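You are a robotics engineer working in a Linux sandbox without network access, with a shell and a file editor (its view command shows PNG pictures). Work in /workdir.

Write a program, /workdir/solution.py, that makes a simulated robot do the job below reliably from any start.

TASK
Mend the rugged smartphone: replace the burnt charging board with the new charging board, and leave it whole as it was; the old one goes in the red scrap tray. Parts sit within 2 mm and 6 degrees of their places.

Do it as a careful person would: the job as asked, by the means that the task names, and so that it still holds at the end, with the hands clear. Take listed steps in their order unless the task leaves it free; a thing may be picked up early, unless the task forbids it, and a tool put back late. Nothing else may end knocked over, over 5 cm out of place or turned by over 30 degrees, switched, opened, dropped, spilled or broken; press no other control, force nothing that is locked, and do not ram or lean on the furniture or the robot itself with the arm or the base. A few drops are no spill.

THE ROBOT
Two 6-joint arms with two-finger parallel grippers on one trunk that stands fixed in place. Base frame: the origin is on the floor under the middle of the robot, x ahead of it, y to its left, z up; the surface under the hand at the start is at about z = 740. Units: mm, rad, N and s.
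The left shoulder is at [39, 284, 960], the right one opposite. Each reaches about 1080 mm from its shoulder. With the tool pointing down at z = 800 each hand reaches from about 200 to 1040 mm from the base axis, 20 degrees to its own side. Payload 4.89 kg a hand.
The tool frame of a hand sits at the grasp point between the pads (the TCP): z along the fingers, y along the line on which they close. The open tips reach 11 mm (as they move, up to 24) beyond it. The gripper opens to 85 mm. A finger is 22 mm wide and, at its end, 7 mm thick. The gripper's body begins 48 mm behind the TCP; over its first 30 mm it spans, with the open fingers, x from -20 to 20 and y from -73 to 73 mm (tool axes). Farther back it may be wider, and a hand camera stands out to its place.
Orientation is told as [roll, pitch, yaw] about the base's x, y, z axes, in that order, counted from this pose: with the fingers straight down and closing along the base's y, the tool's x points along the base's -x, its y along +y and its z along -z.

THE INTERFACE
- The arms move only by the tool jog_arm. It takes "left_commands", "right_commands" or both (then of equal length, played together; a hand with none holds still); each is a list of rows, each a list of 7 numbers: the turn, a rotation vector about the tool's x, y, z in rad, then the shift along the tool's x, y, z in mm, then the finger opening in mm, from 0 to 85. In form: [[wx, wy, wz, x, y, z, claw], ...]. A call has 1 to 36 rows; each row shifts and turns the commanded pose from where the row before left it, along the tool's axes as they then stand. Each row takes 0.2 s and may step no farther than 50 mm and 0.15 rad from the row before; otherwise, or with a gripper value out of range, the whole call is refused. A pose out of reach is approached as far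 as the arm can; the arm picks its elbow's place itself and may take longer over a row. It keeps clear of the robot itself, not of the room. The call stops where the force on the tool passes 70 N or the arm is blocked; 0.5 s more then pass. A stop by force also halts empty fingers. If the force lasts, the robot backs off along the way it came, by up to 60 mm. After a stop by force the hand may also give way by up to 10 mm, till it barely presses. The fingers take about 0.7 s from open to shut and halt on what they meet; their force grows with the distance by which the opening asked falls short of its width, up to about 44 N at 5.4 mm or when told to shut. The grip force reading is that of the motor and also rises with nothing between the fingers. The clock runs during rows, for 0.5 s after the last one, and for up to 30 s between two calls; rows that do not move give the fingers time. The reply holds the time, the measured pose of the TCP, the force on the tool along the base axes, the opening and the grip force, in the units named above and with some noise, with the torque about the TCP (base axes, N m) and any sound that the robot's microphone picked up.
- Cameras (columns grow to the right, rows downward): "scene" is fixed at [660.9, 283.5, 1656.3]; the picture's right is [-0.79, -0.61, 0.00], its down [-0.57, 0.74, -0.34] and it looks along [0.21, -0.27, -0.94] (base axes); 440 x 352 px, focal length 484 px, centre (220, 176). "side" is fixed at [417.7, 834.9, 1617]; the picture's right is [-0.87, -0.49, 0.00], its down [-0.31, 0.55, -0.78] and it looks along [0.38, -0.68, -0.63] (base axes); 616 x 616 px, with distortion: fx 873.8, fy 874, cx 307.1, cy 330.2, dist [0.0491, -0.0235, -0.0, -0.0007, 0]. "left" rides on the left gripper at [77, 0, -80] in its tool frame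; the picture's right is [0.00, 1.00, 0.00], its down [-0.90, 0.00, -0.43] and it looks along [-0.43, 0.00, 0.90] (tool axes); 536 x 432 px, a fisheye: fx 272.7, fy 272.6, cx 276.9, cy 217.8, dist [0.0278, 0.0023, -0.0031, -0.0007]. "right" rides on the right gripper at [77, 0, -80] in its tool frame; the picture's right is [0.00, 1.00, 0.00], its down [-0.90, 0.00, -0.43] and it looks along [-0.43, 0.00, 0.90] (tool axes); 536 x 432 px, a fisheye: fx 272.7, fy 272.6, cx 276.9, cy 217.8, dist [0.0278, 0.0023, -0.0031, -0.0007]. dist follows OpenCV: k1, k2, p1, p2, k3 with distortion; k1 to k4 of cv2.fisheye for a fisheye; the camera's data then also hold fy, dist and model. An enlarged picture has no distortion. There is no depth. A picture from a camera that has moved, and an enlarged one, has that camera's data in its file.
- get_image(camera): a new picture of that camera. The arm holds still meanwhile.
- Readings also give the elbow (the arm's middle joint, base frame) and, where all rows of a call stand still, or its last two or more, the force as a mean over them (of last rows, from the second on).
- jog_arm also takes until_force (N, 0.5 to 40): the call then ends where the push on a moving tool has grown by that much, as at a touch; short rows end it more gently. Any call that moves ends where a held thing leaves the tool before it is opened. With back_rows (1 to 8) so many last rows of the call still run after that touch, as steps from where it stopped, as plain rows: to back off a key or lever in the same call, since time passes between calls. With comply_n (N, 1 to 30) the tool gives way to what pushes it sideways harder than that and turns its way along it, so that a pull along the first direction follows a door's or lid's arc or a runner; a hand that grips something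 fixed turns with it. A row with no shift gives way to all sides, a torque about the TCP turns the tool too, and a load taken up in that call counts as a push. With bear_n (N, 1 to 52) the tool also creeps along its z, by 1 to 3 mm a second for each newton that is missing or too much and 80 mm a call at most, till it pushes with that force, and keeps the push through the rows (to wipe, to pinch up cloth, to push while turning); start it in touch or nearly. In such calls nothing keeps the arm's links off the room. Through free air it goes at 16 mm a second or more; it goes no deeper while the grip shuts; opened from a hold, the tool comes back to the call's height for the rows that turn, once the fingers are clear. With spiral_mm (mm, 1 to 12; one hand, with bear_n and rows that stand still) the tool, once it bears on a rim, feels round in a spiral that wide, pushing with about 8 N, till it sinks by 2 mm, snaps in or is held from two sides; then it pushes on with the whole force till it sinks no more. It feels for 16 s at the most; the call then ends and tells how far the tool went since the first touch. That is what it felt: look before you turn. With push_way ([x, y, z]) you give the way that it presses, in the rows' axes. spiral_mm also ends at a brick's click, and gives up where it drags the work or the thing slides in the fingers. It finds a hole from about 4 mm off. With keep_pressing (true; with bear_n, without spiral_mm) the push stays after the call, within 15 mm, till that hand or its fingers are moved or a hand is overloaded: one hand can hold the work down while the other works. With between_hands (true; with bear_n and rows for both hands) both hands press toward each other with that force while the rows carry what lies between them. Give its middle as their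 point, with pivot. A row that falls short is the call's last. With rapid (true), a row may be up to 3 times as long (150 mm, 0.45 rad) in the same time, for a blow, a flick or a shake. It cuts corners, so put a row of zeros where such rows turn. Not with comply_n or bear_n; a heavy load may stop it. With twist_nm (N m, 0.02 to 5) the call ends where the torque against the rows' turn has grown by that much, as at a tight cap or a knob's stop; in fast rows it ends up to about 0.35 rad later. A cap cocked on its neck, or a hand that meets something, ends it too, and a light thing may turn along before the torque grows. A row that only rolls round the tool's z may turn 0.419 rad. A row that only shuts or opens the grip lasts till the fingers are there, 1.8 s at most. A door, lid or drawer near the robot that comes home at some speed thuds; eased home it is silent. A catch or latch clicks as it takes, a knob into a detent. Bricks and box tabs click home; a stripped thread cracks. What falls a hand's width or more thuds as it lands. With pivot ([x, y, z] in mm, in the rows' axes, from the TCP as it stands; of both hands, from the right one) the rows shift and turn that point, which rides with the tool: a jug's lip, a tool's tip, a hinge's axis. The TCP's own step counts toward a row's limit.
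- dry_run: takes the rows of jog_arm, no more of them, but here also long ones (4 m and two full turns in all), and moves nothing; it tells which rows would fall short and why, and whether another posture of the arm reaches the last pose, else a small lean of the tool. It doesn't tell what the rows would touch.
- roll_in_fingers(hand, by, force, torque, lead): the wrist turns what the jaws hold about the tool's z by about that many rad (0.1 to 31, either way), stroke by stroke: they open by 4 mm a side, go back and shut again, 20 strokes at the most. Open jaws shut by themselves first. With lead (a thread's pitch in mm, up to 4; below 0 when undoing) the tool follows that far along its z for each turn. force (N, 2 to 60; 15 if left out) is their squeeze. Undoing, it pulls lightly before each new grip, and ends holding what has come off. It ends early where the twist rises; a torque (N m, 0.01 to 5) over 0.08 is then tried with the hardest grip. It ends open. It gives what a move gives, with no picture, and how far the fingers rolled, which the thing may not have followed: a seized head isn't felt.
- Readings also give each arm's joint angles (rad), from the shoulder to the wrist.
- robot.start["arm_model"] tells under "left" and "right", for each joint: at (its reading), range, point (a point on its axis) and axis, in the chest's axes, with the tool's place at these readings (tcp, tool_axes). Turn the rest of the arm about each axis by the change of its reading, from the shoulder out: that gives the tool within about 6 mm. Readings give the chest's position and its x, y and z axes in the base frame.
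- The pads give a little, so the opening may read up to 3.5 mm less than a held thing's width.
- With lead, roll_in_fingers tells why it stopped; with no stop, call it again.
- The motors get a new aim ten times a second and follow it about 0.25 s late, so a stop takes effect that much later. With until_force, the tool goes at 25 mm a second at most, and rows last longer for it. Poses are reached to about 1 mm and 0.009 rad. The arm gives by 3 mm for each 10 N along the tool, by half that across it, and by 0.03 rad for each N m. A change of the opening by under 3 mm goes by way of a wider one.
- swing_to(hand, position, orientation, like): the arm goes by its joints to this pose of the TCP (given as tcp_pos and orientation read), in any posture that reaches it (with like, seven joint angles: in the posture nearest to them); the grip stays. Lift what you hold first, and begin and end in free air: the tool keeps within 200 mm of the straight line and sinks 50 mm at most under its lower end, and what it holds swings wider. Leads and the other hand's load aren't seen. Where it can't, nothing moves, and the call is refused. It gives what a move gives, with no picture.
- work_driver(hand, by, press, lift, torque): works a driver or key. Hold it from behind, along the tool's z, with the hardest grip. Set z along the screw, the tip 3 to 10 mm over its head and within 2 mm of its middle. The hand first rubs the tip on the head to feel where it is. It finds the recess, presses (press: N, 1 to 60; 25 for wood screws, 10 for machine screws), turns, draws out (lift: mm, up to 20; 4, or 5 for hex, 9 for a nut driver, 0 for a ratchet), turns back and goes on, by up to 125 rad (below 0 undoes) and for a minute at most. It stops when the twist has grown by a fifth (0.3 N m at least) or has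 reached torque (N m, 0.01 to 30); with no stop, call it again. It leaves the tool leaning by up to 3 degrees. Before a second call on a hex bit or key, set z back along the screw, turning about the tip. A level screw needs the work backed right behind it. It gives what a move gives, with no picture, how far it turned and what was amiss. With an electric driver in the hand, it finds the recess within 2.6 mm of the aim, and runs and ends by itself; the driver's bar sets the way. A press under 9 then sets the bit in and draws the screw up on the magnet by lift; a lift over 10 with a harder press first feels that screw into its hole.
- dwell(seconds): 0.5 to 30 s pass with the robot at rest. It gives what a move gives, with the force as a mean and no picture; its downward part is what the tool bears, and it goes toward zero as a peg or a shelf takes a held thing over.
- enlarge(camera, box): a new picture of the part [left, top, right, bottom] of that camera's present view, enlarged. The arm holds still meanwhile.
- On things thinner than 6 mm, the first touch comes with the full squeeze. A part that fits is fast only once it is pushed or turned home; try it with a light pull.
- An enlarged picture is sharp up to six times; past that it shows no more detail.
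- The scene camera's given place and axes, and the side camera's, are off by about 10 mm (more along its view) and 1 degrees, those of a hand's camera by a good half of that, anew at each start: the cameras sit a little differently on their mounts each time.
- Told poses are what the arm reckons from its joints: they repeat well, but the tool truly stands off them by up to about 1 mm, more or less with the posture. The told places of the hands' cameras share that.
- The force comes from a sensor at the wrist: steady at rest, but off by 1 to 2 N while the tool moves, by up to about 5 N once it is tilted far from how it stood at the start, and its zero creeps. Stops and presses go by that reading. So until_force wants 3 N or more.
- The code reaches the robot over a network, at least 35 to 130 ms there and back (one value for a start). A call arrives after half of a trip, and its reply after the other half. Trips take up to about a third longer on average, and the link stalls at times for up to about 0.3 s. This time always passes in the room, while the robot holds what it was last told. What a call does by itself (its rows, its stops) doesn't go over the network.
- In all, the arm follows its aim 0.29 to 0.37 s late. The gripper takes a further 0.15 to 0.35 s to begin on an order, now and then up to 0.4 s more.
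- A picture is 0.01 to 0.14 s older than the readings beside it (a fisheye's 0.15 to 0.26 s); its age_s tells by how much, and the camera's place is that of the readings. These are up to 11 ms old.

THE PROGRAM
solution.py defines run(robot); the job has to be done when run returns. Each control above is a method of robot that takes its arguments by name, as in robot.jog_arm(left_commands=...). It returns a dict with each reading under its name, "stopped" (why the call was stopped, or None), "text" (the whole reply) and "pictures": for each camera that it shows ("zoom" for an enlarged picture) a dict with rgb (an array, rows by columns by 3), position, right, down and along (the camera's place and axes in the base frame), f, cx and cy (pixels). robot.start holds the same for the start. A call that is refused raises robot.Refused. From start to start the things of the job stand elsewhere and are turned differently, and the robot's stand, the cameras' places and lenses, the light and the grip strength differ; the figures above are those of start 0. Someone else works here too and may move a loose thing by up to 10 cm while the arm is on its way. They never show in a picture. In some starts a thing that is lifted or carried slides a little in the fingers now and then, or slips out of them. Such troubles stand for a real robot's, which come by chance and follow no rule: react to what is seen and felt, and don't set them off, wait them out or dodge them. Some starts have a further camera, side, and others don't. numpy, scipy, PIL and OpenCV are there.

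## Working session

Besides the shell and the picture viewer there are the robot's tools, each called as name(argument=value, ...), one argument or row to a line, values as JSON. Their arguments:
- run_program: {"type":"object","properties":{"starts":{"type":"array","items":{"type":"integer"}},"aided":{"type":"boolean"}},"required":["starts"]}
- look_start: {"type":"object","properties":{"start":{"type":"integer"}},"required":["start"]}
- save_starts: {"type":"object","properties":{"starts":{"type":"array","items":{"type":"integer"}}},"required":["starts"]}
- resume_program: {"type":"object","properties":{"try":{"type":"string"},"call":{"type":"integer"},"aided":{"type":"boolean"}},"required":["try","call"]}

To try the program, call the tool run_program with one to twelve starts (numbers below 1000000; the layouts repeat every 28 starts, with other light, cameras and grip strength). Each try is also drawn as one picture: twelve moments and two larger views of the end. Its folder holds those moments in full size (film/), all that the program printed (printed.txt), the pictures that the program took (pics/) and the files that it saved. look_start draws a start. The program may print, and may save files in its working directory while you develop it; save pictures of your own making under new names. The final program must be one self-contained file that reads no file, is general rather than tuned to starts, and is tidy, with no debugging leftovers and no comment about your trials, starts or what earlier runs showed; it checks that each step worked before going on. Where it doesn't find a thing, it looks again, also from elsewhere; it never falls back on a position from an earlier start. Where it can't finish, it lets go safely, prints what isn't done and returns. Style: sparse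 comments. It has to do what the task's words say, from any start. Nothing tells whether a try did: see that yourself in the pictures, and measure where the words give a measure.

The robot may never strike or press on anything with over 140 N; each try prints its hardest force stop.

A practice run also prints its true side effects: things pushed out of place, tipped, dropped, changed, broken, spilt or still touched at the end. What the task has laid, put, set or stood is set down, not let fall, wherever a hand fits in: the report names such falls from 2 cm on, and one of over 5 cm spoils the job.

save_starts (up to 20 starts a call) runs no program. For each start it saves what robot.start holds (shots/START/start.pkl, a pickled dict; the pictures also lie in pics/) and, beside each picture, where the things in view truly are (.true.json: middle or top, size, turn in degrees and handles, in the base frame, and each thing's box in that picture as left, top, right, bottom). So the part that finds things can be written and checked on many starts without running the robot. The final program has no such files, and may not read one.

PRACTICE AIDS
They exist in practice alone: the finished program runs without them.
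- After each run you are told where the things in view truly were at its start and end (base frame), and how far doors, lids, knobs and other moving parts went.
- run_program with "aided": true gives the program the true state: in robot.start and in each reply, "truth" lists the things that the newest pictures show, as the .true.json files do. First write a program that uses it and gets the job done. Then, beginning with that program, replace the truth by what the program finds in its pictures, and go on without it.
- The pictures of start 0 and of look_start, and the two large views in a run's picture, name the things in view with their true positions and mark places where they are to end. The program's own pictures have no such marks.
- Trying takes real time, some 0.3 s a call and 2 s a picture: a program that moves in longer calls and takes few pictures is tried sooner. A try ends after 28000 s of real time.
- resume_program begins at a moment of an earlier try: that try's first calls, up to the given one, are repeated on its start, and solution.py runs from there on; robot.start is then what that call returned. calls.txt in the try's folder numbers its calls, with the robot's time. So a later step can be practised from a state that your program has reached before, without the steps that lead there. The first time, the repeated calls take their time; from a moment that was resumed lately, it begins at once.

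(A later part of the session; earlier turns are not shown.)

```bash
cd /workdir; sed -n 800,1160p solution.py
```

```text
        return max((rated(f.pose, (2, 2, 2, 0.15, 0.15, 0.15), 3) for f in fits[:5]), key=lambda f: f.score)

    def recognise(self, thing, views, pose):
        heights = [self.table] if thing.loose else np.arange(max(self.table, pose[2, 3] - 15), pose[2, 3] + 16, 3)
        return self.identify(thing, views, self.guesses(thing, views, pose[:2, 3], 18, heights, 3) + [pose])

    def examine(self, thing, pose):
        """Looks at a place from several sides. Returns the fit if the thing is there, in any attitude."""
        views = []
        for yaw in (0,) if thing.loose else sorted((-1.5, 0, 1.5), key=lambda a: -a * heading(self.hand.pose)):
            self.above(pose[:3, 3], pose[2, 3] - self.table + 65 + 0.7 * thing.radius, yaw, 20)
            views.append(self.portrait(thing, pose, 55))
        found = self.recognise(thing, views, pose)
        if found.share < thing.need or found.score < 28 * (not thing.loose) or self.rival(thing, found.pose):
            return None
        thing.pose = thing.twin(self.levelled(thing, found.pose), np.eye(4) if thing.pose is None else thing.pose)
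        return found._replace(pose=thing.pose)

    def levelled(self, thing, pose):
        """A part that seems to lie flat on a flat surface outside the phone is taken to do just that."""
        floor = self.relief(thing, -1)(apply(pose, thing.points))
        level = shift(*pose[:2, 3], floor.max() - thing.points[:, 2].min()) @ turn(z=heading(pose))
        flat = np.ptp(floor) < 0.5 and floor.max() < self.table + 16 and not thing.loose
        return level if flat and tilt(pose) < 0.15 and apart(level, pose) < 2.5 else pose

    def find(self, thing, near):
        """Searches the bench field by field, from this place outward. A doubtful find waits for further looks."""
        span, middle = 90 + 0.6 * thing.radius * thing.loose, self.phone.pose[:2, 3] - [40, 0]
        fields = [near[:2] + 1.6 * span * np.array(k) for k in product(range(-3, 4), range(-5, 6)) if any(k)]
        fields = [f for f in fields if np.all(np.abs(f - middle) < [240, 400])]
        fields.sort(key=lambda f: norm(f - near[:2]))
        heights = self.table + np.arange(0, 1 if thing.loose else 40, 6)
        before, tried, doubtful = thing.pose, [], []
        for k, (field, yaw) in enumerate([(near[:2], a) for a in (0, -1.5, 1.5)] + [(f, 0) for f in fields]):
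            views = []
            for y in (-45, 45):
                self.above(field, 170, yaw, 25, y)
                views.append(self.picture(np.r_[field, self.table + 15], 2 * (span + thing.radius)))
            fits = [self.identify(thing, views, [pose]) for pose in self.guesses(thing, views, field, span, heights, 8)]
            fits = [f for f in fits if f.share > 0.75 * thing.need and f.score > -10 and not self.rival(thing, f.pose)]
            fits = [f for f in fits if all(apart(f.pose, T) > 6 for T in tried)]
            for guess in sorted(fits, key=lambda f: -f.score)[:2]:
                tried.append(guess.pose)
                found = self.examine(thing, guess.pose)
                if found and found.share > min(0.8, thing.need + 0.2):
                    return
                doubtful += [found] if found else []
                thing.pose = before
            if doubtful and k >= 2:
                thing.pose = max(doubtful, key=lambda f: f.score).pose
                return
        raise Stuck(f'the {thing.name} was not found')

    def free_spots(self, part, near):
        """Places on the bare mat with room for the part and the fingers, the nearest first."""
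        if self.hand.holds is None:
            self.above(near, 190, 0, -10)
        else:
            self.hand.rise(0, rest=3)
        pitch = 3
        points = lattice(np.array(near[:2]) - 260, (174, 174), pitch, self.table)
        bare = np.nan_to_num(plan_view([self.picture()], mat, points)) > 0.5
        bare = cv2.morphologyEx(np.uint8(bare), cv2.MORPH_CLOSE, np.ones((2, 2), np.uint8))
        bare[self.relief(part, 2)(points) > self.table + 1] = 0
        room = pitch * cv2.distanceTransform(np.pad(bare, 1), cv2.DIST_L2, 5)[1:-1, 1:-1]
        cost = norm(points[..., :2] - near[:2], axis=-1) + 6 * np.maximum(part.radius + 28 - room, 0)
        roomy, spots = room > max(part.radius + 6, 24), []
        for x, y, z in points[roomy][np.argsort(cost[roomy])]:
            if all(apart(shift(x, y), T) > 50 for T in spots) and self.hand.reaches(shift(x + 25, y, z + 60) @ DOWN):
                spots.append(shift(x, y))
                if len(spots) == 3:
                    break
        return spots


class Repair(Bench):
    def mat_place(self, part, near, leans=(0,)):
        ways = []
        for k, spot in enumerate(self.free_spots(part, near)):
            for lean, side, yaw in product(leans, range(4), np.radians(np.arange(-135, 181, 45))):
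                R = turn(z=yaw) @ turn(*rad(lean) * turn(z=side * math.pi / 2)[:3, 0])
                askew = abs(heading(part.twin(R, np.eye(4)) if part in self.guards else R))
                if lean or not side:
                    cost = 0.15 * k + (lean / 60 if lean else 0.2 * askew)
                    ways.append((cost, spot @ shift(z=-apply(R, part.points)[:, 2].min()) @ R))
        return Place(self.ground, np.eye(4), (math.inf, math.inf, 2, 0.1, math.inf), ways)

    def judge(self, part, leeway):
        """A function that rates tool poses by the reach, the lean and the room that the gripper has at them."""
        tight, wide = self.relief(part, 0.5), self.relief(part, 2)

        def rating(T, widths):
            lean, yaw, value = tilt(T @ DOWN), np.abs(heading(T)), np.full(len(T), -np.inf)
            i = np.flatnonzero((lean < rad(60)) & (yaw < 2.1) & (np.abs(T[:, 2, 1]) < 0.6))
            i = i[self.hand.reaches(T[i]) & self.hand.reaches(shift(z=45) @ T[i])]
            for j in np.array_split(i, len(i) // 4000 + 1):
                points = gripper(widths[j]) @ T[j, :3, :3].transpose(0, 2, 1) + T[j, None, :3, 3]
                room = [(points[..., 2] - under(points)).min(1) for under in (tight, wide)]
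                ample = 0 if leeway else 0.15 * np.clip(room[0], 0, 1) + 0.2 * (room[1] > 0)
                value[j] = np.where(room[0] > -leeway, ample, -np.inf)
            return value - 0.15 * yaw - 0.5 * lean ** 2 - 0.6 * np.maximum(-T[:, 0, 2], 0) ** 2
        return rating

    def choose(self, part, grasps, places, picking=True, leeway=0.0):
        """The best grasp with a way to set the part down, such that the gripper has room at both ends."""
        if not grasps:
            return None
        rating = self.judge(part, leeway)
        G, widths, worth = (np.array(column) for column in zip(*grasps))
        worth = worth + (rating(part.pose @ G, widths) if picking else 0)
        k, best = np.flatnonzero(worth > -np.inf), (-np.inf, None)
        ways = [(cost + extra, place, way) for extra, place in places for cost, way in place.ways]
        for cost, place, way in sorted(ways, key=lambda w: w[0]):
            k = k[worth[k] + 0.35 - cost > best[0]]
            if len(k):
                value = worth[k] + rating(place.base.pose @ place.pose @ way @ G[k], widths[k]) - cost
                if value.max() > best[0]:
                    best = value.max(), (grasps[k[value.argmax()]], place, way)
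        return best[1]

    def plan(self, part, place, failed):
        """The usual grasp if that will do; else any grasp that brings the part to a better place or attitude."""
        if tilt(part.pose) < 0.15 and len(failed) < 2:
            plan = self.choose(part, part.grasps, [(0, place)], leeway=1.5)
            if plan:
                return plan
        grasps = [g._replace(worth=g.worth - 0.4 * sum(np.sum(g.pose[:3, :3] * f[:3, :3]) > 2.8 for f in failed))
                  for g in part.any_grasps() if part.pose[2] @ g.pose[:, 2] < -0.5]
        leans = (0, 51, 90, 110) if part in self.guards else (0, 51, 75, 90)
        places = [(0.4, self.mat_place(part, part.pose[:3, 3], leans))]
        places += [(0, part.spare)] if part.spare else []
        return self.choose(part, grasps, places) or self.choose(part, grasps, places, leeway=2)

    def hover(self, part, T, width, up=np.array([0, 0, 1.0])):
        """The lowest pose over T from which the gripper can step aside without touching."""
        under, points = self.relief(part, 3), apply(T, gripper(np.array([width]))[0])
        clear = (h for h in range(12, 60, 3) if np.all(points[:, 2] + h * up[2] > under(points + h * up) - 0.5))
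        return shift(*next(clear, 60) * up) @ T

    def pick(self, part, grasp):
        """Returns the grasp as it came to be, or None."""
        hand, T = self.hand, part.pose @ grasp.pose
        up = np.array([0, 0, 1]) - T[:3, 1] * T[2, 1]
        over = self.hover(part, T, grasp.width, up / norm(up))
        self.travel(over, claw=grasp.width + PLAY)
        hand.centre(over)
        hand.move(shift(*up / up[2] * (T[2, 3] - hand.pose[2, 3])) @ hand.aim, step=2, until_force=3)
        if hand.pose[2, 3] - T[2, 3] < 3:
            hand.grip(0)
            if abs(hand.opening - grasp.width) < 2:
                # The fingers centre and square the part; only what is off in their plane remains.
                off = inv(grasp.pose) @ inv(part.pose) @ hand.pose
                grasp = grasp._replace(pose=grasp.pose @ shift(off[0, 3], 0, off[2, 3]) @ turn(y=spin(off)[1]))
                hand.holds, self.load = hand.opening, apply(inv(grasp.pose), part.points)
                part.latched = False
                hand.move(shift(*6 * up) @ hand.aim, step=1.5)
                return grasp
            hand.grip(max(hand.opening, grasp.width) + PLAY)
        hand.move(over, step=5)
        return None

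    def in_hand(self, part, grasp):
        """The grasp as the camera shows it, for the part may have slid."""
        tool = self.hand.pose
        pose, level = tool @ inv(grasp.pose), turn(z=heading(tool))
        views = [self.portrait(part, pose)]
        best = firm = fit(part.model, views, pose, (0.2, 0.4, 0.2, 0, 0.003, 0.01), 2, level)
        for freedom, reach in (((0.1, 0.4, 2.5, 0.005, 0.02, 0.01), 5), ((2, 0.5, 4, 0.005, 0.2, 0.01), 8)):
            found = fit(part.model, views, pose, freedom, reach, level)
            if found.share > max(best.share + 0.17, 0.55):
                best = found
        if best is firm:
            return grasp._replace(pose=grasp.pose @ shift(y=tool[:, 1] @ (pose - firm.pose)[:, 3]))
        return grasp._replace(pose=inv(best.pose) @ tool)

    def deliver(self, part, grasp, place, way):
        hand, base, tight = self.hand, place.base, place.slack[0] < 5
        self.travel(base.pose @ place.pose @ way @ grasp.pose, True, rest=3)
        if not self.stays(base):
            plan = self.choose(part, [grasp], [(0, place)], False, 1.5)
            if plan is None:
                raise Upset
            way = plan[2]
            self.travel(base.pose @ place.pose @ way @ grasp.pose, True, rest=3)
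        goal = base.pose @ place.pose @ way
        for aside in ((0, 0), (0, 0), (0.6, 0), (-0.6, 0), (0, 0.5), (0, -0.5), (0, 0)):
            grasp = self.in_hand(part, grasp)
            T = shift(*aside) @ goal @ grasp.pose
            over = self.hover(part, T, grasp.width)
            hand.move(over, step=10)
            hand.centre(over)
            hand.sound = ''
            touched = hand.feel(T[2, 3]) or hand.feel(T[2, 3] - 7)
            if hand.sound == 'snap' or (touched and hand.pose[2, 3] < T[2, 3] + 1.1) or not tight:
                break
            hand.move(over, step=4, rest=3)
        else:
            hand.feel(T[2, 3])
        self.let_go(grasp.width)
        part.pose, part.latched = goal, hand.sound == 'snap'

    def let_go(self, width):
        self.hand.grip(width + PLAY)
        self.load = np.zeros((0, 3))
        self.hand.rise(14, step=5)

    def set_aside(self, part):
        """Puts down whatever is left in the fingers, on the bare mat if it can."""
        hand = self.hand
        hand.holds = None
        if hand.claw == 0 and hand.opening > 2:
            hand.holds = hand.opening
            with suppress(Upset):
                hand.rise(max(0, self.table + 75 - hand.pose[2, 3]), step=10)
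                for spot in self.free_spots(part, hand.pose[:3, 3])[:1]:
                    self.travel(shift(*(spot - hand.pose)[:2, 3]) @ hand.aim, True)
                hand.feel(self.table + 20)
            self.let_go(hand.opening)
        self.load = np.zeros((0, 3))

    def touch(self, part, point, force):
        """Sets the edge of the shut tips on this point of the part."""
        poses = np.array([shift(*point) @ turn(z=rad(yaw)) @ shift(y=y) @ usual(0, 0, lean, 0).pose
                          for y, yaw, lean in product((0, -5, 5), range(-120, 121, 30), (0.3, 0.55))])
        offset = np.repeat([0, 0.3, 0.3], len(poses) // 3)
        for leeway in (0, 2, 4):
            value = self.judge(part, leeway)(poses, np.zeros(len(poses))) - offset
            if value.max() > -np.inf:
                T = poses[value.argmax()]
                self.travel(self.hover(part, T, 0.0), claw=0, rest=2)
                self.hand.sound = ''
                return self.hand.feel(T[2, 3], force)
        raise Stuck(f'the fingers cannot get at the {part.name}')

    def press(self, part):
        top = max(box.top for box in part.boxes if not box.x)
        self.touch(part, apply(part.pose, np.array([0, 0, top])), 5)
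        self.hand.rise(12, step=4)
        part.latched = self.hand.sound == 'snap'

    def nudge(self, part, attempt):
        """Drags a part that the fingers cannot get around toward the open, under a light touch."""
        points, under = apply(part.pose, part.points), self.relief(part, 5)
        ways = sorted((turn(z=rad(a))[:3, 0] for a in range(0, 360, 45)),
                      key=lambda w: sum(np.maximum(under(points + d * w) - points[:, 2], 0).sum() for d in (5, 10, 15)))
        if self.touch(part, points[points[:, 2] > points[:, 2].max() - 1].mean(0), 3):
            self.hand.rise(-0.8)
            self.hand.move(shift(*14 * ways[attempt % 3]) @ self.hand.aim, step=2, until_force=5)
        self.hand.rise(14, step=5)

    def lies(self, part, place, ease=1.0):
        goal = place.base.pose @ place.pose
        off = inv(goal) @ part.twin(part.pose, goal)
        return np.all(np.abs([*off[:3, 3], tilt(off), heading(off)]) < ease * np.array(place.slack))

    def settled(self, part, place, attempt):
        """Whether the part is in its place, and fast there if it has a latch."""
        if place is not part.seat:
            return self.lies(part, place)
        if part.latches and not part.latched and attempt < 8:
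            return False
        return self.lies(part, place, 1.7 if part.latched else min(1.7, 0.85 + 0.15 * attempt))

    def locate(self, part, T=None):
        """Looks for the part from over the tool pose T, then from all sides, then elsewhere.

        Returns whether it was seen from all sides."""
        if T is not None and tilt(part.pose) < 0.15:
            self.go_see(shift(z=48) @ T, part.pose[:3, 3], self.hand.claw if self.hand.claw > 10 else 40)
            if self.glance(part):
                return False
        found = self.examine(part, part.pose)
        if not found or found.share < 0.75:
            self.find(part, part.pose[:3, 3])
        return True

    def bring(self, part, place):
        """Takes the part to the place, as often as it takes until the pictures show it there."""
        hand, failed, presses = self.hand, [], 0
        plan = self.choose(part, part.grasps, [(0, place)], leeway=1.5)
        sure = self.locate(part, plan and part.pose @ plan[0].pose)
        if place is not part.seat and self.lies(part, part.seat, 1.5):
            # Each part that is seen in its seat is one more measure of where the phone is.
            off = part.pose - self.phone.pose @ part.seat.pose
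            self.phone.pose = shift(*off[:2, 3] / (self.stack.index(part) + 2)) @ self.phone.pose
        if part is self.board and abs(part.pose[2, 3] - self.table - 11) < 2:
            self.stand.pose = part.pose @ shift(z=-11)
        for attempt in range(24):
            if place.base is self.tray and self.lies(part, place):
                self.stays(self.tray)
            if self.settled(part, place, attempt):
                return
            nearly, source = place is part.seat and self.lies(part, place, 3), part.pose[:3, 3]
            try:
                if nearly and not sure:
                    sure = self.locate(part)
                elif nearly and presses < 2 - part.latches:
                    presses += 1
                    self.press(part)
                    sure = self.locate(part)
                elif len(failed) > 2 or not (plan := self.plan(part, place, failed)):
                    self.nudge(part, attempt)
                    failed, sure = [], self.locate(part)
                else:
                    failed.append(plan[0].pose)
                    grasp = self.pick(part, plan[0])
                    if grasp:
                        failed, presses = [], 0
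                        self.deliver(part, grasp, *plan[1:])
                    sure = self.locate(part, shift(z=-14) @ hand.pose if grasp else None)
            except Upset:
                self.set_aside(part)
                back = source - hand.pose[:3, 3]
                self.find(part, hand.pose[:3, 3] + back * min(1, 50 / (norm(back) + 1)))
                sure = True
        raise Stuck(f'the {part.name} would not stay in its place')

    def prepare(self):
        Hand(self.robot, 'right').move(shift(450, -450, 1100) @ DOWN)
        self.find_phone()
        self.survey()
        self.stand.pose = self.board.pose @ shift(z=-11)
        self.assign()

    def assign(self):
        """Where the parts go when they are out of the phone."""
        yaws = [(0, turn(z=rad(a))) for a in range(0, 360, 10)]
        for guard, y in zip(self.guards, HOLES):
            guard.spare = Place(self.block, shift(0, y, 10), (3, 3, 2.5, 0.15, math.inf), yaws)
        self.cover.spare = Place(self.rest, shift(z=11), (20, 25, 2, 0.1, math.inf), [(0, T) for T in self.rest.twins])
        ways = [(0.6 * a + 0.01 * abs(x), shift(x, 0, 11 * math.sin(a) + z) @ T @ turn(y=-a) @ turn(x=flip))
                for a, x, (_, T) in product((0, 0.1, 0.2, 0.3, 0.4), (0, -15, 15), yaws)
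                for flip, z in ((0, 0), (math.pi, 3.5))]
        self.burnt.spare = Place(self.tray, shift(z=4), (46, 34, 14, math.inf, math.inf), ways)

    def take_out(self, part):
        self.bring(part, part.spare or self.mat_place(part, self.phone.pose[:3, 3]))

    def put_in(self, part):
        part.seat = part.seat or self.burnt.seat
        self.bring(part, part.seat)


def run(robot):
    job = Repair(robot)
    steps = [('take out', job.take_out, part) for part in job.stack]
    steps += [('put in', job.put_in, part) for part in [job.board, *job.stack[-2::-1]]]
    try:
        job.prepare()
        while steps:
            _, action, part = steps[0]
            action(part)
            steps.pop(0)
        print('Done: the new charging board is in, the phone is closed and the burnt board is in the scrap tray.')
    except (Stuck, Upset, robot.Refused) as trouble:
        job.set_aside(steps[0][2])
        print(f'Stopped: {str(trouble) or "the arm did not get where it had to"}.')
        print('Not done:', ', '.join(f'{verb} the {part.name}' for verb, _, part in steps) + '.')
    job.hand.rise(max(0, job.table + 180 - job.hand.pose[2, 3]), claw=85)
```

run_program(
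  starts=[4004,4015,4016,4017,4018,4020,4021,4022,4023,4024,4025,4026],
  aided=false,
)

```text
start 4004: the program ran to its end; ended at 618 s after 388 calls; force stops 0; side effects: none; picture: runs/037_start4004/film.png
truly, at the start (base frame, mm): charging board middle [736.0, -25.0, 753.0], turned -55.0 degrees; back cover middle [787.0, 100.0, 774.0], turned -90.0 degrees; rugged phone frame middle [787.0, 100.0, 763.0], turned -90.0 degrees; camera module middle [828.0, 112.0, 768.0], turned -90.0 degrees; corner guard middle [847.0, 123.0, 774.0], turned -90.0 degrees; corner guard middle [847.0, 77.0, 774.0], turned -90.0 degrees; corner guard middle [727.0, 123.0, 774.0], turned -90.0 degrees; corner guard middle [727.0, 77.0, 774.0], turned -90.0 degrees; red scrap tray top [912.0, -70.0, 744.0], turned -90.0 degrees; spares rest middle [736.0, -25.0, 745.0], turned -55.0 degrees; pin block middle [822.0, -90.0, 745.0], turned -90.0 degrees; cover rest middle [747.0, 345.0, 745.0], turned -90.0 degrees; scrap tray middle [912.0, -70.0, 752.0], turned -90.0 degrees; yellow lead middle [681.0, -467.0, 742.0]; yellow small plug middle [799.0, -444.0, 744.0], turned -90.0 degrees; loan phone middle [926.0, -405.0, 773.0], turned -90.0 degrees
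truly, at the end (base frame, mm): phone battery middle [781.0, 100.0, 761.0], turned -90.0 degrees; charging board middle [738.0, 100.0, 762.0], turned -90.0 degrees; back cover middle [787.0, 100.0, 774.0], turned -90.0 degrees; rugged phone frame middle [787.0, 100.0, 763.0], turned -90.0 degrees; main board middle [826.0, 100.0, 761.0], turned -90.0 degrees; camera module middle [828.0, 112.0, 768.0], turned -90.0 degrees; loudspeaker middle [734.0, 100.0, 766.0], turned -90.0 degrees; link cable middle [780.0, 95.0, 767.0], turned -90.0 degrees; corner guard middle [847.0, 123.0, 774.0], turned -90.0 degrees; corner guard middle [847.0, 77.0, 774.0], turned -90.0 degrees; corner guard middle [727.0, 123.0, 774.0], turned -90.0 degrees; corner guard middle [727.0, 77.0, 774.0], turned -90.0 degrees; burnt charging board middle [911.0, -70.0, 746.0], turned -91.0 degrees; red scrap tray top [912.0, -70.0, 744.0], turned -90.0 degrees; spares rest middle [736.0, -25.0, 745.0], turned -55.0 degrees; scrap tray middle [912.0, -70.0, 752.0], turned -90.0 degrees
Done: the new charging board is in, the phone is closed and the burnt board is in the scrap tray.

start 4015: the program ran to its end; ended at 635 s after 415 calls; force stops 0; side effects: none; picture: runs/037_start4015/film.png
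truly, at the start (base frame, mm): charging board middle [746.0, -70.0, 753.0], turned -52.0 degrees; back cover middle [787.0, 100.0, 774.0], turned -90.0 degrees; rugged phone frame middle [787.0, 100.0, 763.0], turned -90.0 degrees; camera module middle [828.0, 112.0, 768.0], turned -90.0 degrees; corner guard middle [847.0, 123.0, 774.0], turned -90.0 degrees; corner guard middle [847.0, 77.0, 774.0], turned -90.0 degrees; corner guard middle [727.0, 123.0, 774.0], turned -90.0 degrees; corner guard middle [727.0, 77.0, 774.0], turned -90.0 degrees; red scrap tray top [912.0, -70.0, 744.0], turned -90.0 degrees; spares rest middle [746.0, -70.0, 745.0], turned -52.0 degrees; cover rest middle [747.0, 345.0, 745.0], turned -90.0 degrees; yellow lead middle [681.0, -467.0, 742.0]; pin block middle [822.0, -90.0, 745.0], turned -90.0 degrees; yellow small plug middle [799.0, -444.0, 744.0], turned -90.0 degrees; loan phone middle [926.0, -405.0, 773.0], turned -90.0 degrees; yellow wide plug middle [799.0, -492.0, 744.0], turned -90.0 degrees
truly, at the end (base frame, mm): phone battery middle [781.0, 99.0, 761.0], turned -90.0 degrees; charging board middle [738.0, 100.0, 762.0], turned -90.0 degrees; back cover middle [787.0, 100.0, 774.0], turned -90.0 degrees; rugged phone frame middle [787.0, 100.0, 763.0], turned -90.0 degrees; main board middle [826.0, 100.0, 761.0], turned -90.0 degrees; camera module middle [828.0, 112.0, 768.0], turned -90.0 degrees; loudspeaker middle [734.0, 100.0, 766.0], turned -90.0 degrees; link cable middle [780.0, 95.0, 767.0], turned -90.0 degrees; corner guard middle [847.0, 123.0, 774.0], turned -90.0 degrees; corner guard middle [847.0, 77.0, 774.0], turned -90.0 degrees; corner guard middle [727.0, 123.0, 774.0], turned -90.0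 degrees; corner guard middle [727.0, 77.0, 774.0], turned -90.0 degrees; burnt charging board middle [911.0, -70.0, 746.0], turned -90.0 degrees; red scrap tray top [912.0, -70.0, 744.0], turned -90.0 degrees; scrap tray middle [912.0, -70.0, 752.0], turned -90.0 degrees; pin block middle [822.0, -90.0, 745.0], turned -90.0 degrees
Done: the new charging board is in, the phone is closed and the burnt board is in the scrap tray.

start 4016: the program ran to its end; ended at 596 s after 388 calls; force stops 0; side effects: none; picture: runs/037_start4016/film.png
truly, at the start (base frame, mm): charging board middle [728.0, -101.0, 753.0], turned -96.0 degrees; back cover middle [837.0, 50.0, 774.0], turned -90.0 degrees; rugged phone frame middle [837.0, 50.0, 763.0], turned -90.0 degrees; camera module middle [878.0, 62.0, 768.0], turned -90.0 degrees; corner guard middle [897.0, 73.0, 774.0], turned -90.0 degrees; corner guard middle [897.0, 27.0, 774.0], turned -90.0 degrees; corner guard middle [777.0, 73.0, 774.0], turned -90.0 degrees; corner guard middle [777.0, 27.0, 774.0], turned -90.0 degrees; red scrap tray top [962.0, -120.0, 744.0], turned -90.0 degrees; cover rest middle [797.0, 295.0, 745.0], turned -90.0 degrees; yellow lead middle [731.0, -517.0, 742.0]; yellow small plug middle [849.0, -494.0, 744.0], turned -90.0 degrees; spares rest middle [728.0, -101.0, 745.0], turned -96.0 degrees; yellow wide plug middle [849.0, -542.0, 744.0], turned -90.0 degrees; pin block middle [872.0, -140.0, 745.0], turned -90.0 degrees; loan phone middle [976.0, -455.0, 773.0], turned -90.0 degrees
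truly, at the end (base frame, mm): phone battery middle [831.0, 50.0, 761.0], turned -90.0 degrees; charging board middle [788.0, 50.0, 762.0], turned -90.0 degrees; back cover middle [837.0, 50.0, 774.0], turned -90.0 degrees; rugged phone frame middle [837.0, 50.0, 763.0], turned -90.0 degrees; main board middle [876.0, 50.0, 761.0], turned -90.0 degrees; camera module middle [878.0, 62.0, 768.0], turned -90.0 degrees; loudspeaker middle [784.0, 50.0, 766.0], turned -90.0 degrees; link cable middle [830.0, 45.0, 767.0], turned -90.0 degrees; corner guard middle [897.0, 73.0, 774.0], turned -90.0 degrees; corner guard middle [897.0, 27.0, 774.0], turned -90.0 degrees; corner guard middle [777.0, 73.0, 774.0], turned -90.0 degrees; corner guard middle [777.0, 27.0, 774.0], turned -90.0 degrees; burnt charging board middle [963.0, -121.0, 746.0], turned -111.0 degrees; red scrap tray top [962.0, -120.0, 744.0], turned -90.0 degrees; scrap tray middle [962.0, -120.0, 752.0], turned -90.0 degrees; pin block middle [872.0, -140.0, 745.0], turned -90.0 degrees
Done: the new charging board is in, the phone is closed and the burnt board is in the scrap tray.

start 4017: the program ran to its end; ended at 621 s after 392 calls; force stops 0; side effects: none; picture: runs/037_start4017/film.png
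truly, at the start (base frame, mm): charging board middle [694.0, -9.0, 753.0], turned -53.0 degrees; back cover middle [837.0, 100.0, 774.0], turned -90.0 degrees; rugged phone frame middle [837.0, 100.0, 763.0], turned -90.0 degrees; camera module middle [878.0, 112.0, 768.0], turned -90.0 degrees; corner guard middle [897.0, 123.0, 774.0], turned -90.0 degrees; corner guard middle [897.0, 77.0, 774.0], turned -90.0 degrees; corner guard middle [777.0, 123.0, 774.0], turned -90.0 degrees; corner guard middle [777.0, 77.0, 774.0], turned -90.0 degrees; red scrap tray top [962.0, -70.0, 744.0], turned -90.0 degrees; cover rest middle [797.0, 345.0, 745.0], turned -90.0 degrees; spares rest middle [694.0, -9.0, 745.0], turned -53.0 degrees; purple shorts middle [767.0, 759.0, 774.0], its own corners (two of the hem, then the upper outer ends) [[682.0, 700.0, 745.0], [766.0, 678.0, 745.0], [861.0, 752.0, 763.0], [826.0, 712.0, 745.0]], the middle of its top edge [877.0, 782.0, 746.0], 19% lying open
truly, at the end (base frame, mm): phone battery middle [831.0, 100.0, 761.0], turned -90.0 degrees; charging board middle [788.0, 100.0, 762.0], turned -90.0 degrees; back cover middle [837.0, 100.0, 774.0], turned -90.0 degrees; rugged phone frame middle [837.0, 100.0, 763.0], turned -90.0 degrees; main board middle [875.0, 100.0, 761.0], turned -90.0 degrees; camera module middle [878.0, 112.0, 768.0], turned -90.0 degrees; loudspeaker middle [783.0, 100.0, 766.0], turned -90.0 degrees; link cable middle [830.0, 95.0, 767.0], turned -90.0 degrees; corner guard middle [897.0, 123.0, 774.0], turned -91.0 degrees; corner guard middle [897.0, 77.0, 774.0], turned -90.0 degrees; corner guard middle [777.0, 123.0, 774.0], turned -90.0 degrees; corner guard middle [777.0, 77.0,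 774.0], turned -91.0 degrees; burnt charging board middle [962.0, -70.0, 746.0], turned -100.0 degrees; red scrap tray top [962.0, -70.0, 744.0], turned -90.0 degrees; scrap tray middle [962.0, -70.0, 752.0], turned -90.0 degrees; pin block middle [872.0, -91.0, 745.0], turned -90.0 degrees
Done: the new charging board is in, the phone is closed and the burnt board is in the scrap tray.

start 4018: the program ran to its end; ended at 654 s after 391 calls; force stops 0; side effects: none; picture: runs/037_start4018/film.png
truly, at the start (base frame, mm): charging board middle [799.0, -73.0, 753.0], turned -66.0 degrees; back cover middle [837.0, 100.0, 774.0], turned -90.0 degrees; rugged phone frame middle [837.0, 100.0, 763.0], turned -90.0 degrees; camera module middle [878.0, 112.0, 768.0], turned -90.0 degrees; corner guard middle [897.0, 123.0, 774.0], turned -90.0 degrees; corner guard middle [897.0, 77.0, 774.0], turned -90.0 degrees; corner guard middle [777.0, 123.0, 774.0], turned -90.0 degrees; corner guard middle [777.0, 77.0, 774.0], turned -90.0 degrees; red scrap tray top [962.0, -70.0, 744.0], turned -90.0 degrees; cover rest middle [797.0, 345.0, 745.0], turned -90.0 degrees; spares rest middle [799.0, -73.0, 745.0], turned -66.0 degrees; pin block middle [872.0, -90.0, 745.0], turned -90.0 degrees; yellow lead middle [731.0, -467.0, 742.0]; yellow small plug middle [849.0, -444.0, 744.0], turned -90.0 degrees; yellow wide plug middle [849.0, -492.0, 744.0], turned -90.0 degrees; scrap tray middle [962.0, -70.0, 752.0], turned -90.0 degrees
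truly, at the end (base frame, mm): phone battery middle [831.0, 100.0, 761.0], turned -90.0 degrees; charging board middle [788.0, 100.0, 762.0], turned -90.0 degrees; back cover middle [837.0, 100.0, 774.0], turned -90.0 degrees; rugged phone frame middle [837.0, 100.0, 763.0], turned -90.0 degrees; main board middle [876.0, 100.0, 761.0], turned -90.0 degrees; camera module middle [878.0, 112.0, 768.0], turned -90.0 degrees; loudspeaker middle [784.0, 100.0, 766.0], turned -90.0 degrees; link cable middle [830.0, 95.0, 767.0], turned -90.0 degrees; corner guard middle [897.0, 123.0, 774.0], turned -90.0 degrees; corner guard middle [897.0, 77.0, 774.0], turned -90.0 degrees; corner guard middle [777.0, 123.0, 774.0], turned -90.0 degrees; corner guard middle [777.0, 77.0, 774.0], turned -90.0 degrees; burnt charging board middle [962.0, -70.0, 746.0], turned -100.0 degrees; red scrap tray top [962.0, -70.0, 744.0], turned -90.0 degrees; scrap tray middle [962.0, -70.0, 752.0], turned -90.0 degrees; pin block middle [872.0, -90.0, 745.0], turned -90.0 degrees
Done: the new charging board is in, the phone is closed and the burnt board is in the scrap tray.

start 4020: the program ran to its end; ended at 727 s after 454 calls; force stops 0; side effects: none; picture: runs/037_start4020/film.png
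truly, at the start (base frame, mm): charging board middle [729.0, -54.0, 753.0], turned -84.0 degrees; back cover middle [837.0, 100.0, 774.0], turned -90.0 degrees; rugged phone frame middle [837.0, 100.0, 763.0], turned -90.0 degrees; camera module middle [878.0, 112.0, 768.0], turned -90.0 degrees; corner guard middle [897.0, 123.0, 774.0], turned -90.0 degrees; corner guard middle [897.0, 77.0, 774.0], turned -90.0 degrees; corner guard middle [777.0, 123.0, 774.0], turned -90.0 degrees; corner guard middle [777.0, 77.0, 774.0], turned -90.0 degrees; red scrap tray top [962.0, -70.0, 744.0], turned -90.0 degrees; spares rest middle [729.0, -54.0, 745.0], turned -84.0 degrees; cover rest middle [797.0, 345.0, 745.0], turned -90.0 degrees; pin block middle [872.0, -90.0, 745.0], turned -90.0 degrees
truly, at the end (base frame, mm): phone battery middle [831.0, 100.0, 761.0], turned -90.0 degrees; charging board middle [788.0, 100.0, 762.0], turned -89.0 degrees; back cover middle [837.0, 100.0, 774.0], turned -90.0 degrees; rugged phone frame middle [837.0, 100.0, 763.0], turned -90.0 degrees; main board middle [876.0, 100.0, 761.0], turned -90.0 degrees; camera module middle [878.0, 112.0, 768.0], turned -90.0 degrees; loudspeaker middle [784.0, 100.0, 766.0], turned -90.0 degrees; link cable middle [830.0, 95.0, 767.0], turned -90.0 degrees; corner guard middle [897.0, 123.0, 774.0], turned -90.0 degrees; corner guard middle [897.0, 77.0, 774.0], turned -90.0 degrees; corner guard middle [777.0, 123.0, 774.0], turned -90.0 degrees; corner guard middle [777.0, 77.0, 774.0], turned -90.0 degrees; burnt charging board middle [962.0, -71.0, 746.0], turned -100.0 degrees; red scrap tray top [962.0, -70.0, 744.0], turned -90.0 degrees; scrap tray middle [962.0, -70.0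, 752.0], turned -90.0 degrees; leaflet middle [1123.0, 75.0, 873.0], turned -88.0 degrees
Done: the new charging board is in, the phone is closed and the burnt board is in the scrap tray.

start 4021: the program ran to its end; ended at 626 s after 424 calls; force stops 0; side effects: none; picture: runs/037_start4021/film.png
truly, at the start (base frame, mm): charging board middle [715.0, -2.0, 753.0], turned -112.0 degrees; back cover middle [787.0, 150.0, 774.0], turned -90.0 degrees; rugged phone frame middle [787.0, 150.0, 763.0], turned -90.0 degrees; camera module middle [828.0, 162.0, 768.0], turned -90.0 degrees; corner guard middle [847.0, 173.0, 774.0], turned -90.0 degrees; corner guard middle [847.0, 127.0, 774.0], turned -90.0 degrees; corner guard middle [727.0, 173.0, 774.0], turned -90.0 degrees; corner guard middle [727.0, 127.0, 774.0], turned -90.0 degrees; red scrap tray top [912.0, -20.0, 744.0], turned -90.0 degrees; spares rest middle [715.0, -2.0, 745.0], turned -112.0 degrees; cover rest middle [747.0, 395.0, 745.0], turned -90.0 degrees; pin block middle [822.0, -40.0, 745.0], turned -90.0 degrees
truly, at the end (base frame, mm): phone battery middle [781.0, 150.0, 761.0], turned -90.0 degrees; charging board middle [738.0, 150.0, 762.0], turned -90.0 degrees; back cover middle [787.0, 150.0, 774.0], turned -90.0 degrees; rugged phone frame middle [787.0, 150.0, 763.0], turned -90.0 degrees; main board middle [826.0, 150.0, 761.0], turned -90.0 degrees; camera module middle [828.0, 162.0, 768.0], turned -90.0 degrees; loudspeaker middle [734.0, 150.0, 766.0], turned -90.0 degrees; link cable middle [780.0, 145.0, 767.0], turned -90.0 degrees; corner guard middle [847.0, 173.0, 774.0], turned -90.0 degrees; corner guard middle [847.0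, 127.0, 774.0], turned -90.0 degrees; corner guard middle [727.0, 173.0, 774.0], turned -90.0 degrees; corner guard middle [727.0, 127.0, 774.0], turned -90.0 degrees; burnt charging board middle [912.0, -20.0, 746.0], turned -90.0 degrees; red scrap tray top [912.0, -20.0, 744.0], turned -90.0 degrees; scrap tray middle [912.0, -20.0, 752.0], turned -90.0 degrees; pin block middle [822.0, -40.0, 745.0], turned -90.0 degrees
Done: the new charging board is in, the phone is closed and the burnt board is in the scrap tray.

start 4022: the program ran to its end; ended at 643 s after 392 calls; force stops 0; side effects: none; picture: runs/037_start4022/film.png
truly, at the start (base frame, mm): charging board middle [604.0, -9.0, 753.0], turned -74.0 degrees; back cover middle [737.0, 100.0, 774.0], turned -90.0 degrees; rugged phone frame middle [737.0, 100.0, 763.0], turned -90.0 degrees; camera module middle [778.0, 112.0, 768.0], turned -90.0 degrees; corner guard middle [797.0, 123.0, 774.0], turned -90.0 degrees; corner guard middle [797.0, 77.0, 774.0], turned -90.0 degrees; corner guard middle [677.0, 123.0, 774.0], turned -90.0 degrees; corner guard middle [677.0, 77.0, 774.0], turned -90.0 degrees; red scrap tray top [862.0, -70.0, 744.0], turned -90.0 degrees; cover rest middle [697.0, 345.0, 745.0], turned -90.0 degrees; spares rest middle [604.0, -9.0, 745.0], turned -74.0 degrees; pin block middle [772.0, -90.0, 745.0], turned -90.0 degrees; yellow lead middle [631.0, -467.0, 742.0]; yellow small plug middle [749.0, -444.0, 744.0], turned -90.0 degrees
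truly, at the end (base frame, mm): phone battery middle [731.0, 100.0, 761.0], turned -90.0 degrees; charging board middle [688.0, 100.0, 762.0], turned -90.0 degrees; back cover middle [737.0, 100.0, 774.0], turned -90.0 degrees; rugged phone frame middle [737.0, 100.0, 763.0], turned -90.0 degrees; main board middle [776.0, 100.0, 761.0], turned -90.0 degrees; camera module middle [778.0, 112.0, 768.0], turned -90.0 degrees; loudspeaker middle [684.0, 100.0, 766.0], turned -90.0 degrees; link cable middle [730.0, 95.0, 767.0], turned -90.0 degrees; corner guard middle [797.0, 123.0, 774.0], turned -90.0 degrees; corner guard middle [797.0, 77.0, 774.0], turned -89.0 degrees; corner guard middle [677.0, 123.0, 774.0], turned -90.0 degrees; corner guard middle [677.0, 77.0, 774.0], turned -90.0 degrees; burnt charging board middle [862.0, -70.0, 746.0], turned -90.0 degrees; red scrap tray top [862.0, -70.0, 744.0], turned -90.0 degrees; scrap tray middle [862.0, -70.0, 752.0], turned -90.0 degrees; pin block middle [772.0, -90.0, 745.0], turned -90.0 degrees
Done: the new charging board is in, the phone is closed and the burnt board is in the scrap tray.

start 4023: the program ran to its end; ended at 719 s after 401 calls; force stops 0; side effects: none; picture: runs/037_start4023/film.png
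truly, at the start (base frame, mm): charging board middle [649.0, 1.0, 753.0], turned -91.0 degrees; back cover middle [787.0, 100.0, 774.0], turned -90.0 degrees; rugged phone frame middle [787.0, 100.0, 763.0], turned -90.0 degrees; camera module middle [828.0, 112.0, 768.0], turned -90.0 degrees; corner guard middle [847.0, 123.0, 774.0], turned -90.0 degrees; corner guard middle [847.0, 77.0, 774.0], turned -90.0 degrees; corner guard middle [727.0, 123.0, 774.0], turned -90.0 degrees; corner guard middle [727.0, 77.0, 774.0], turned -90.0 degrees; red scrap tray top [912.0, -70.0, 744.0], turned -90.0 degrees; spares rest middle [649.0, 1.0, 745.0], turned -91.0 degrees; cover rest middle [747.0, 345.0, 745.0], turned -90.0 degrees; pin block middle [822.0, -90.0, 745.0], turned -90.0 degrees
truly, at the end (base frame, mm): phone battery middle [781.0, 99.0, 761.0], turned -90.0 degrees; charging board middle [738.0, 100.0, 762.0], turned -90.0 degrees; back cover middle [788.0, 100.0, 774.0], turned -90.0 degrees; rugged phone frame middle [787.0, 100.0, 763.0], turned -90.0 degrees; main board middle [826.0, 100.0, 761.0], turned -90.0 degrees; camera module middle [828.0, 112.0, 768.0], turned -90.0 degrees; loudspeaker middle [734.0, 100.0, 766.0], turned -90.0 degrees; link cable middle [780.0, 95.0, 767.0], turned -90.0 degrees; corner guard middle [847.0, 123.0, 774.0], turned -90.0 degrees; corner guard middle [847.0, 77.0, 774.0], turned -90.0 degrees; corner guard middle [727.0, 123.0, 774.0], turned -90.0 degrees; corner guard middle [727.0, 77.0, 774.0], turned -90.0 degrees; burnt charging board middle [912.0, -70.0, 746.0], turned -90.0 degrees; red scrap tray top [912.0, -70.0, 744.0], turned -90.0 degrees; scrap tray middle [912.0, -70.0, 752.0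], turned -90.0 degrees; pin block middle [822.0, -90.0, 745.0], turned -90.0 degrees
Done: the new charging board is in, the phone is closed and the burnt board is in the scrap tray.

start 4024: the program ran to its end; ended at 596 s after 380 calls; force stops 0; side effects: none; picture: runs/037_start4024/film.png
truly, at the start (base frame, mm): charging board middle [639.0, 66.0, 753.0], turned -83.0 degrees; back cover middle [787.0, 150.0, 774.0], turned -90.0 degrees; rugged phone frame middle [787.0, 150.0, 763.0], turned -90.0 degrees; camera module middle [828.0, 162.0, 768.0], turned -90.0 degrees; corner guard middle [847.0, 173.0, 774.0], turned -90.0 degrees; corner guard middle [847.0, 127.0, 774.0], turned -90.0 degrees; corner guard middle [727.0, 173.0, 774.0], turned -90.0 degrees; corner guard middle [727.0, 127.0, 774.0], turned -90.0 degrees; red scrap tray top [912.0, -20.0, 744.0], turned -90.0 degrees; spares rest middle [639.0, 66.0, 745.0], turned -83.0 degrees; cover rest middle [747.0, 395.0, 745.0], turned -90.0 degrees; pin block middle [822.0, -40.0, 745.0], turned -90.0 degrees; yellow lead middle [681.0, -417.0, 742.0]
truly, at the end (base frame, mm): phone battery middle [781.0, 150.0, 761.0], turned -90.0 degrees; charging board middle [738.0, 150.0, 762.0], turned -90.0 degrees; back cover middle [787.0, 150.0, 774.0], turned -90.0 degrees; rugged phone frame middle [787.0, 150.0, 763.0], turned -90.0 degrees; main board middle [826.0, 150.0, 761.0], turned -90.0 degrees; camera module middle [828.0, 162.0, 768.0], turned -90.0 degrees; loudspeaker middle [734.0, 150.0, 766.0], turned -90.0 degrees; link cable middle [780.0, 145.0, 767.0], turned -90.0 degrees; corner guard middle [847.0, 173.0, 774.0], turned -90.0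 degrees; corner guard middle [847.0, 127.0, 774.0], turned -91.0 degrees; corner guard middle [727.0, 173.0, 774.0], turned -90.0 degrees; corner guard middle [727.0, 127.0, 774.0], turned -91.0 degrees; burnt charging board middle [912.0, -20.0, 746.0], turned -90.0 degrees; red scrap tray top [912.0, -20.0, 744.0], turned -90.0 degrees; scrap tray middle [912.0, -20.0, 752.0], turned -90.0 degrees; pin block middle [822.0, -41.0, 745.0], turned -90.0 degrees
Done: the new charging board is in, the phone is closed and the burnt board is in the scrap tray.

start 4025: the program ran to its end; ended at 581 s after 354 calls; force stops 0; side effects: none; picture: runs/037_start4025/film.png
truly, at the start (base frame, mm): charging board middle [689.0, 102.0, 753.0], turned -78.0 degrees; back cover middle [837.0, 200.0, 774.0], turned -90.0 degrees; rugged phone frame middle [837.0, 200.0, 763.0], turned -90.0 degrees; camera module middle [878.0, 212.0, 768.0], turned -90.0 degrees; corner guard middle [897.0, 223.0, 774.0], turned -90.0 degrees; corner guard middle [897.0, 177.0, 774.0], turned -90.0 degrees; corner guard middle [777.0, 223.0, 774.0], turned -90.0 degrees; corner guard middle [777.0, 177.0, 774.0], turned -90.0 degrees; red scrap tray top [962.0, 30.0, 744.0], turned -90.0 degrees; spares rest middle [689.0, 102.0, 745.0], turned -78.0 degrees; cover rest middle [797.0, 445.0, 745.0], turned -90.0 degrees; pin block middle [872.0, 10.0, 745.0], turned -90.0 degrees; yellow lead middle [731.0, -367.0, 742.0]; yellow small plug middle [849.0, -344.0, 744.0], turned -90.0 degrees; yellow wide plug middle [849.0, -392.0, 744.0], turned -90.0 degrees; scrap tray middle [962.0, 30.0, 752.0], turned -90.0 degrees
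truly, at the end (base frame, mm): phone battery middle [831.0, 200.0, 761.0], turned -90.0 degrees; charging board middle [788.0, 200.0, 762.0], turned -91.0 degrees; back cover middle [837.0, 200.0, 774.0], turned -90.0 degrees; rugged phone frame middle [837.0, 200.0, 763.0], turned -90.0 degrees; main board middle [876.0, 200.0, 761.0], turned -90.0 degrees; camera module middle [878.0, 212.0, 768.0], turned -90.0 degrees; loudspeaker middle [784.0, 200.0, 766.0], turned -90.0 degrees; link cable middle [830.0, 195.0, 767.0], turned -90.0 degrees; corner guard middle [897.0, 223.0, 774.0], turned -90.0 degrees; corner guard middle [897.0, 177.0, 774.0], turned -89.0 degrees; corner guard middle [777.0, 223.0, 774.0], turned -91.0 degrees; corner guard middle [777.0, 177.0, 774.0], turned -90.0 degrees; burnt charging board middle [962.0, 30.0, 746.0], turned -90.0 degrees; red scrap tray top [962.0, 30.0, 744.0], turned -90.0 degrees; scrap tray middle [962.0, 30.0, 752.0], turned -90.0 degrees; pin block middle [872.0, 9.0, 745.0], turned -90.0 degrees
Done: the new charging board is in, the phone is closed and the burnt board is in the scrap tray.

start 4026: the program ran to its end; ended at 696 s after 425 calls; force stops 0; side effects: none; picture: runs/037_start4026/film.png
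truly, at the start (base frame, mm): charging board middle [807.0, 16.0, 753.0], turned -92.0 degrees; back cover middle [837.0, 100.0, 774.0], turned -90.0 degrees; rugged phone frame middle [837.0, 100.0, 763.0], turned -90.0 degrees; camera module middle [878.0, 112.0, 768.0], turned -90.0 degrees; corner guard middle [897.0, 123.0, 774.0], turned -90.0 degrees; corner guard middle [897.0, 77.0, 774.0], turned -90.0 degrees; corner guard middle [777.0, 123.0, 774.0], turned -90.0 degrees; corner guard middle [777.0, 77.0, 774.0], turned -90.0 degrees; red scrap tray top [962.0, -70.0, 744.0], turned -90.0 degrees; cover rest middle [797.0, 345.0, 745.0], turned -90.0 degrees; purple shorts middle [767.0, 759.0, 774.0], its own corners (two of the hem, then the upper outer ends) [[683.0, 700.0, 745.0], [767.0, 678.0, 745.0], [861.0, 751.0, 763.0], [826.0, 712.0, 745.0]], the middle of its top edge [877.0, 782.0, 746.0], 19% lying open; spares rest middle [807.0, 16.0, 745.0], turned -92.0 degrees
truly, at the end (base frame, mm): phone battery middle [831.0, 100.0, 761.0], turned -90.0 degrees; charging board middle [788.0, 100.0, 762.0], turned -90.0 degrees; back cover middle [837.0, 99.0, 774.0], turned -90.0 degrees; rugged phone frame middle [837.0, 100.0, 763.0], turned -90.0 degrees; main board middle [876.0, 100.0, 761.0], turned -90.0 degrees; camera module middle [878.0, 112.0, 768.0], turned -90.0 degrees; loudspeaker middle [784.0, 100.0, 766.0], turned -90.0 degrees; link cable middle [830.0, 95.0, 767.0], turned -90.0 degrees; corner guard middle [897.0, 123.0, 774.0], turned -90.0 degrees; corner guard middle [897.0, 77.0, 774.0], turned -91.0 degrees; corner guard middle [777.0, 123.0, 774.0], turned -90.0 degrees; corner guard middle [777.0, 77.0, 774.0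], turned -90.0 degrees; burnt charging board middle [962.0, -70.0, 746.0], turned -100.0 degrees; red scrap tray top [962.0, -70.0, 744.0], turned -90.0 degrees; spares rest middle [807.0, 16.0, 745.0], turned -92.0 degrees; scrap tray middle [962.0, -70.0, 752.0], turned -90.0 degrees
Done: the new charging board is in, the phone is closed and the burnt board is in the scrap tray.
```

```bash
cd /workdir; cmp solution.py tmp/plain.py && echo same; ls runs | tail -14; ls runs/037_start4020; head -30 runs/037_start4020/calls.txt | cut -c1-260; cat runs/037_start4020/printed.txt
```

```text
same
036_start3005
036_start3006
037_start4004
037_start4015
037_start4016
037_start4017
037_start4018
037_start4020
037_start4021
037_start4022
037_start4023
037_start4024
037_start4025
037_start4026
calls.txt
film
film.png
pics
printed.txt
solution.py
1 2.5 s jog_arm
2 5.9 s jog_arm
3 6.0 s get_image
4 8.4 s jog_arm
5 8.6 s get_image
6 12.7 s jog_arm
7 12.8 s enlarge
8 17.1 s jog_arm
9 17.3 s enlarge
10 20.0 s jog_arm
11 20.1 s enlarge
12 24.4 s jog_arm
13 24.5 s enlarge
14 29.9 s jog_arm
15 33.6 s jog_arm
16 34.5 s jog_arm
17 36.7 s jog_arm
18 37.7 s jog_arm
19 40.7 s jog_arm
20 40.8 s get_image
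21 43.8 s jog_arm
22 43.9 s get_image
23 52.4 s jog_arm
24 52.5 s enlarge
25 55.1 s jog_arm
26 55.2 s enlarge
27 59.1 s jog_arm
28 59.3 s enlarge
29 69.9 s jog_arm
30 70.2 s enlarge
Done: the new charging board is in, the phone is closed and the burnt board is in the scrap tray.
```

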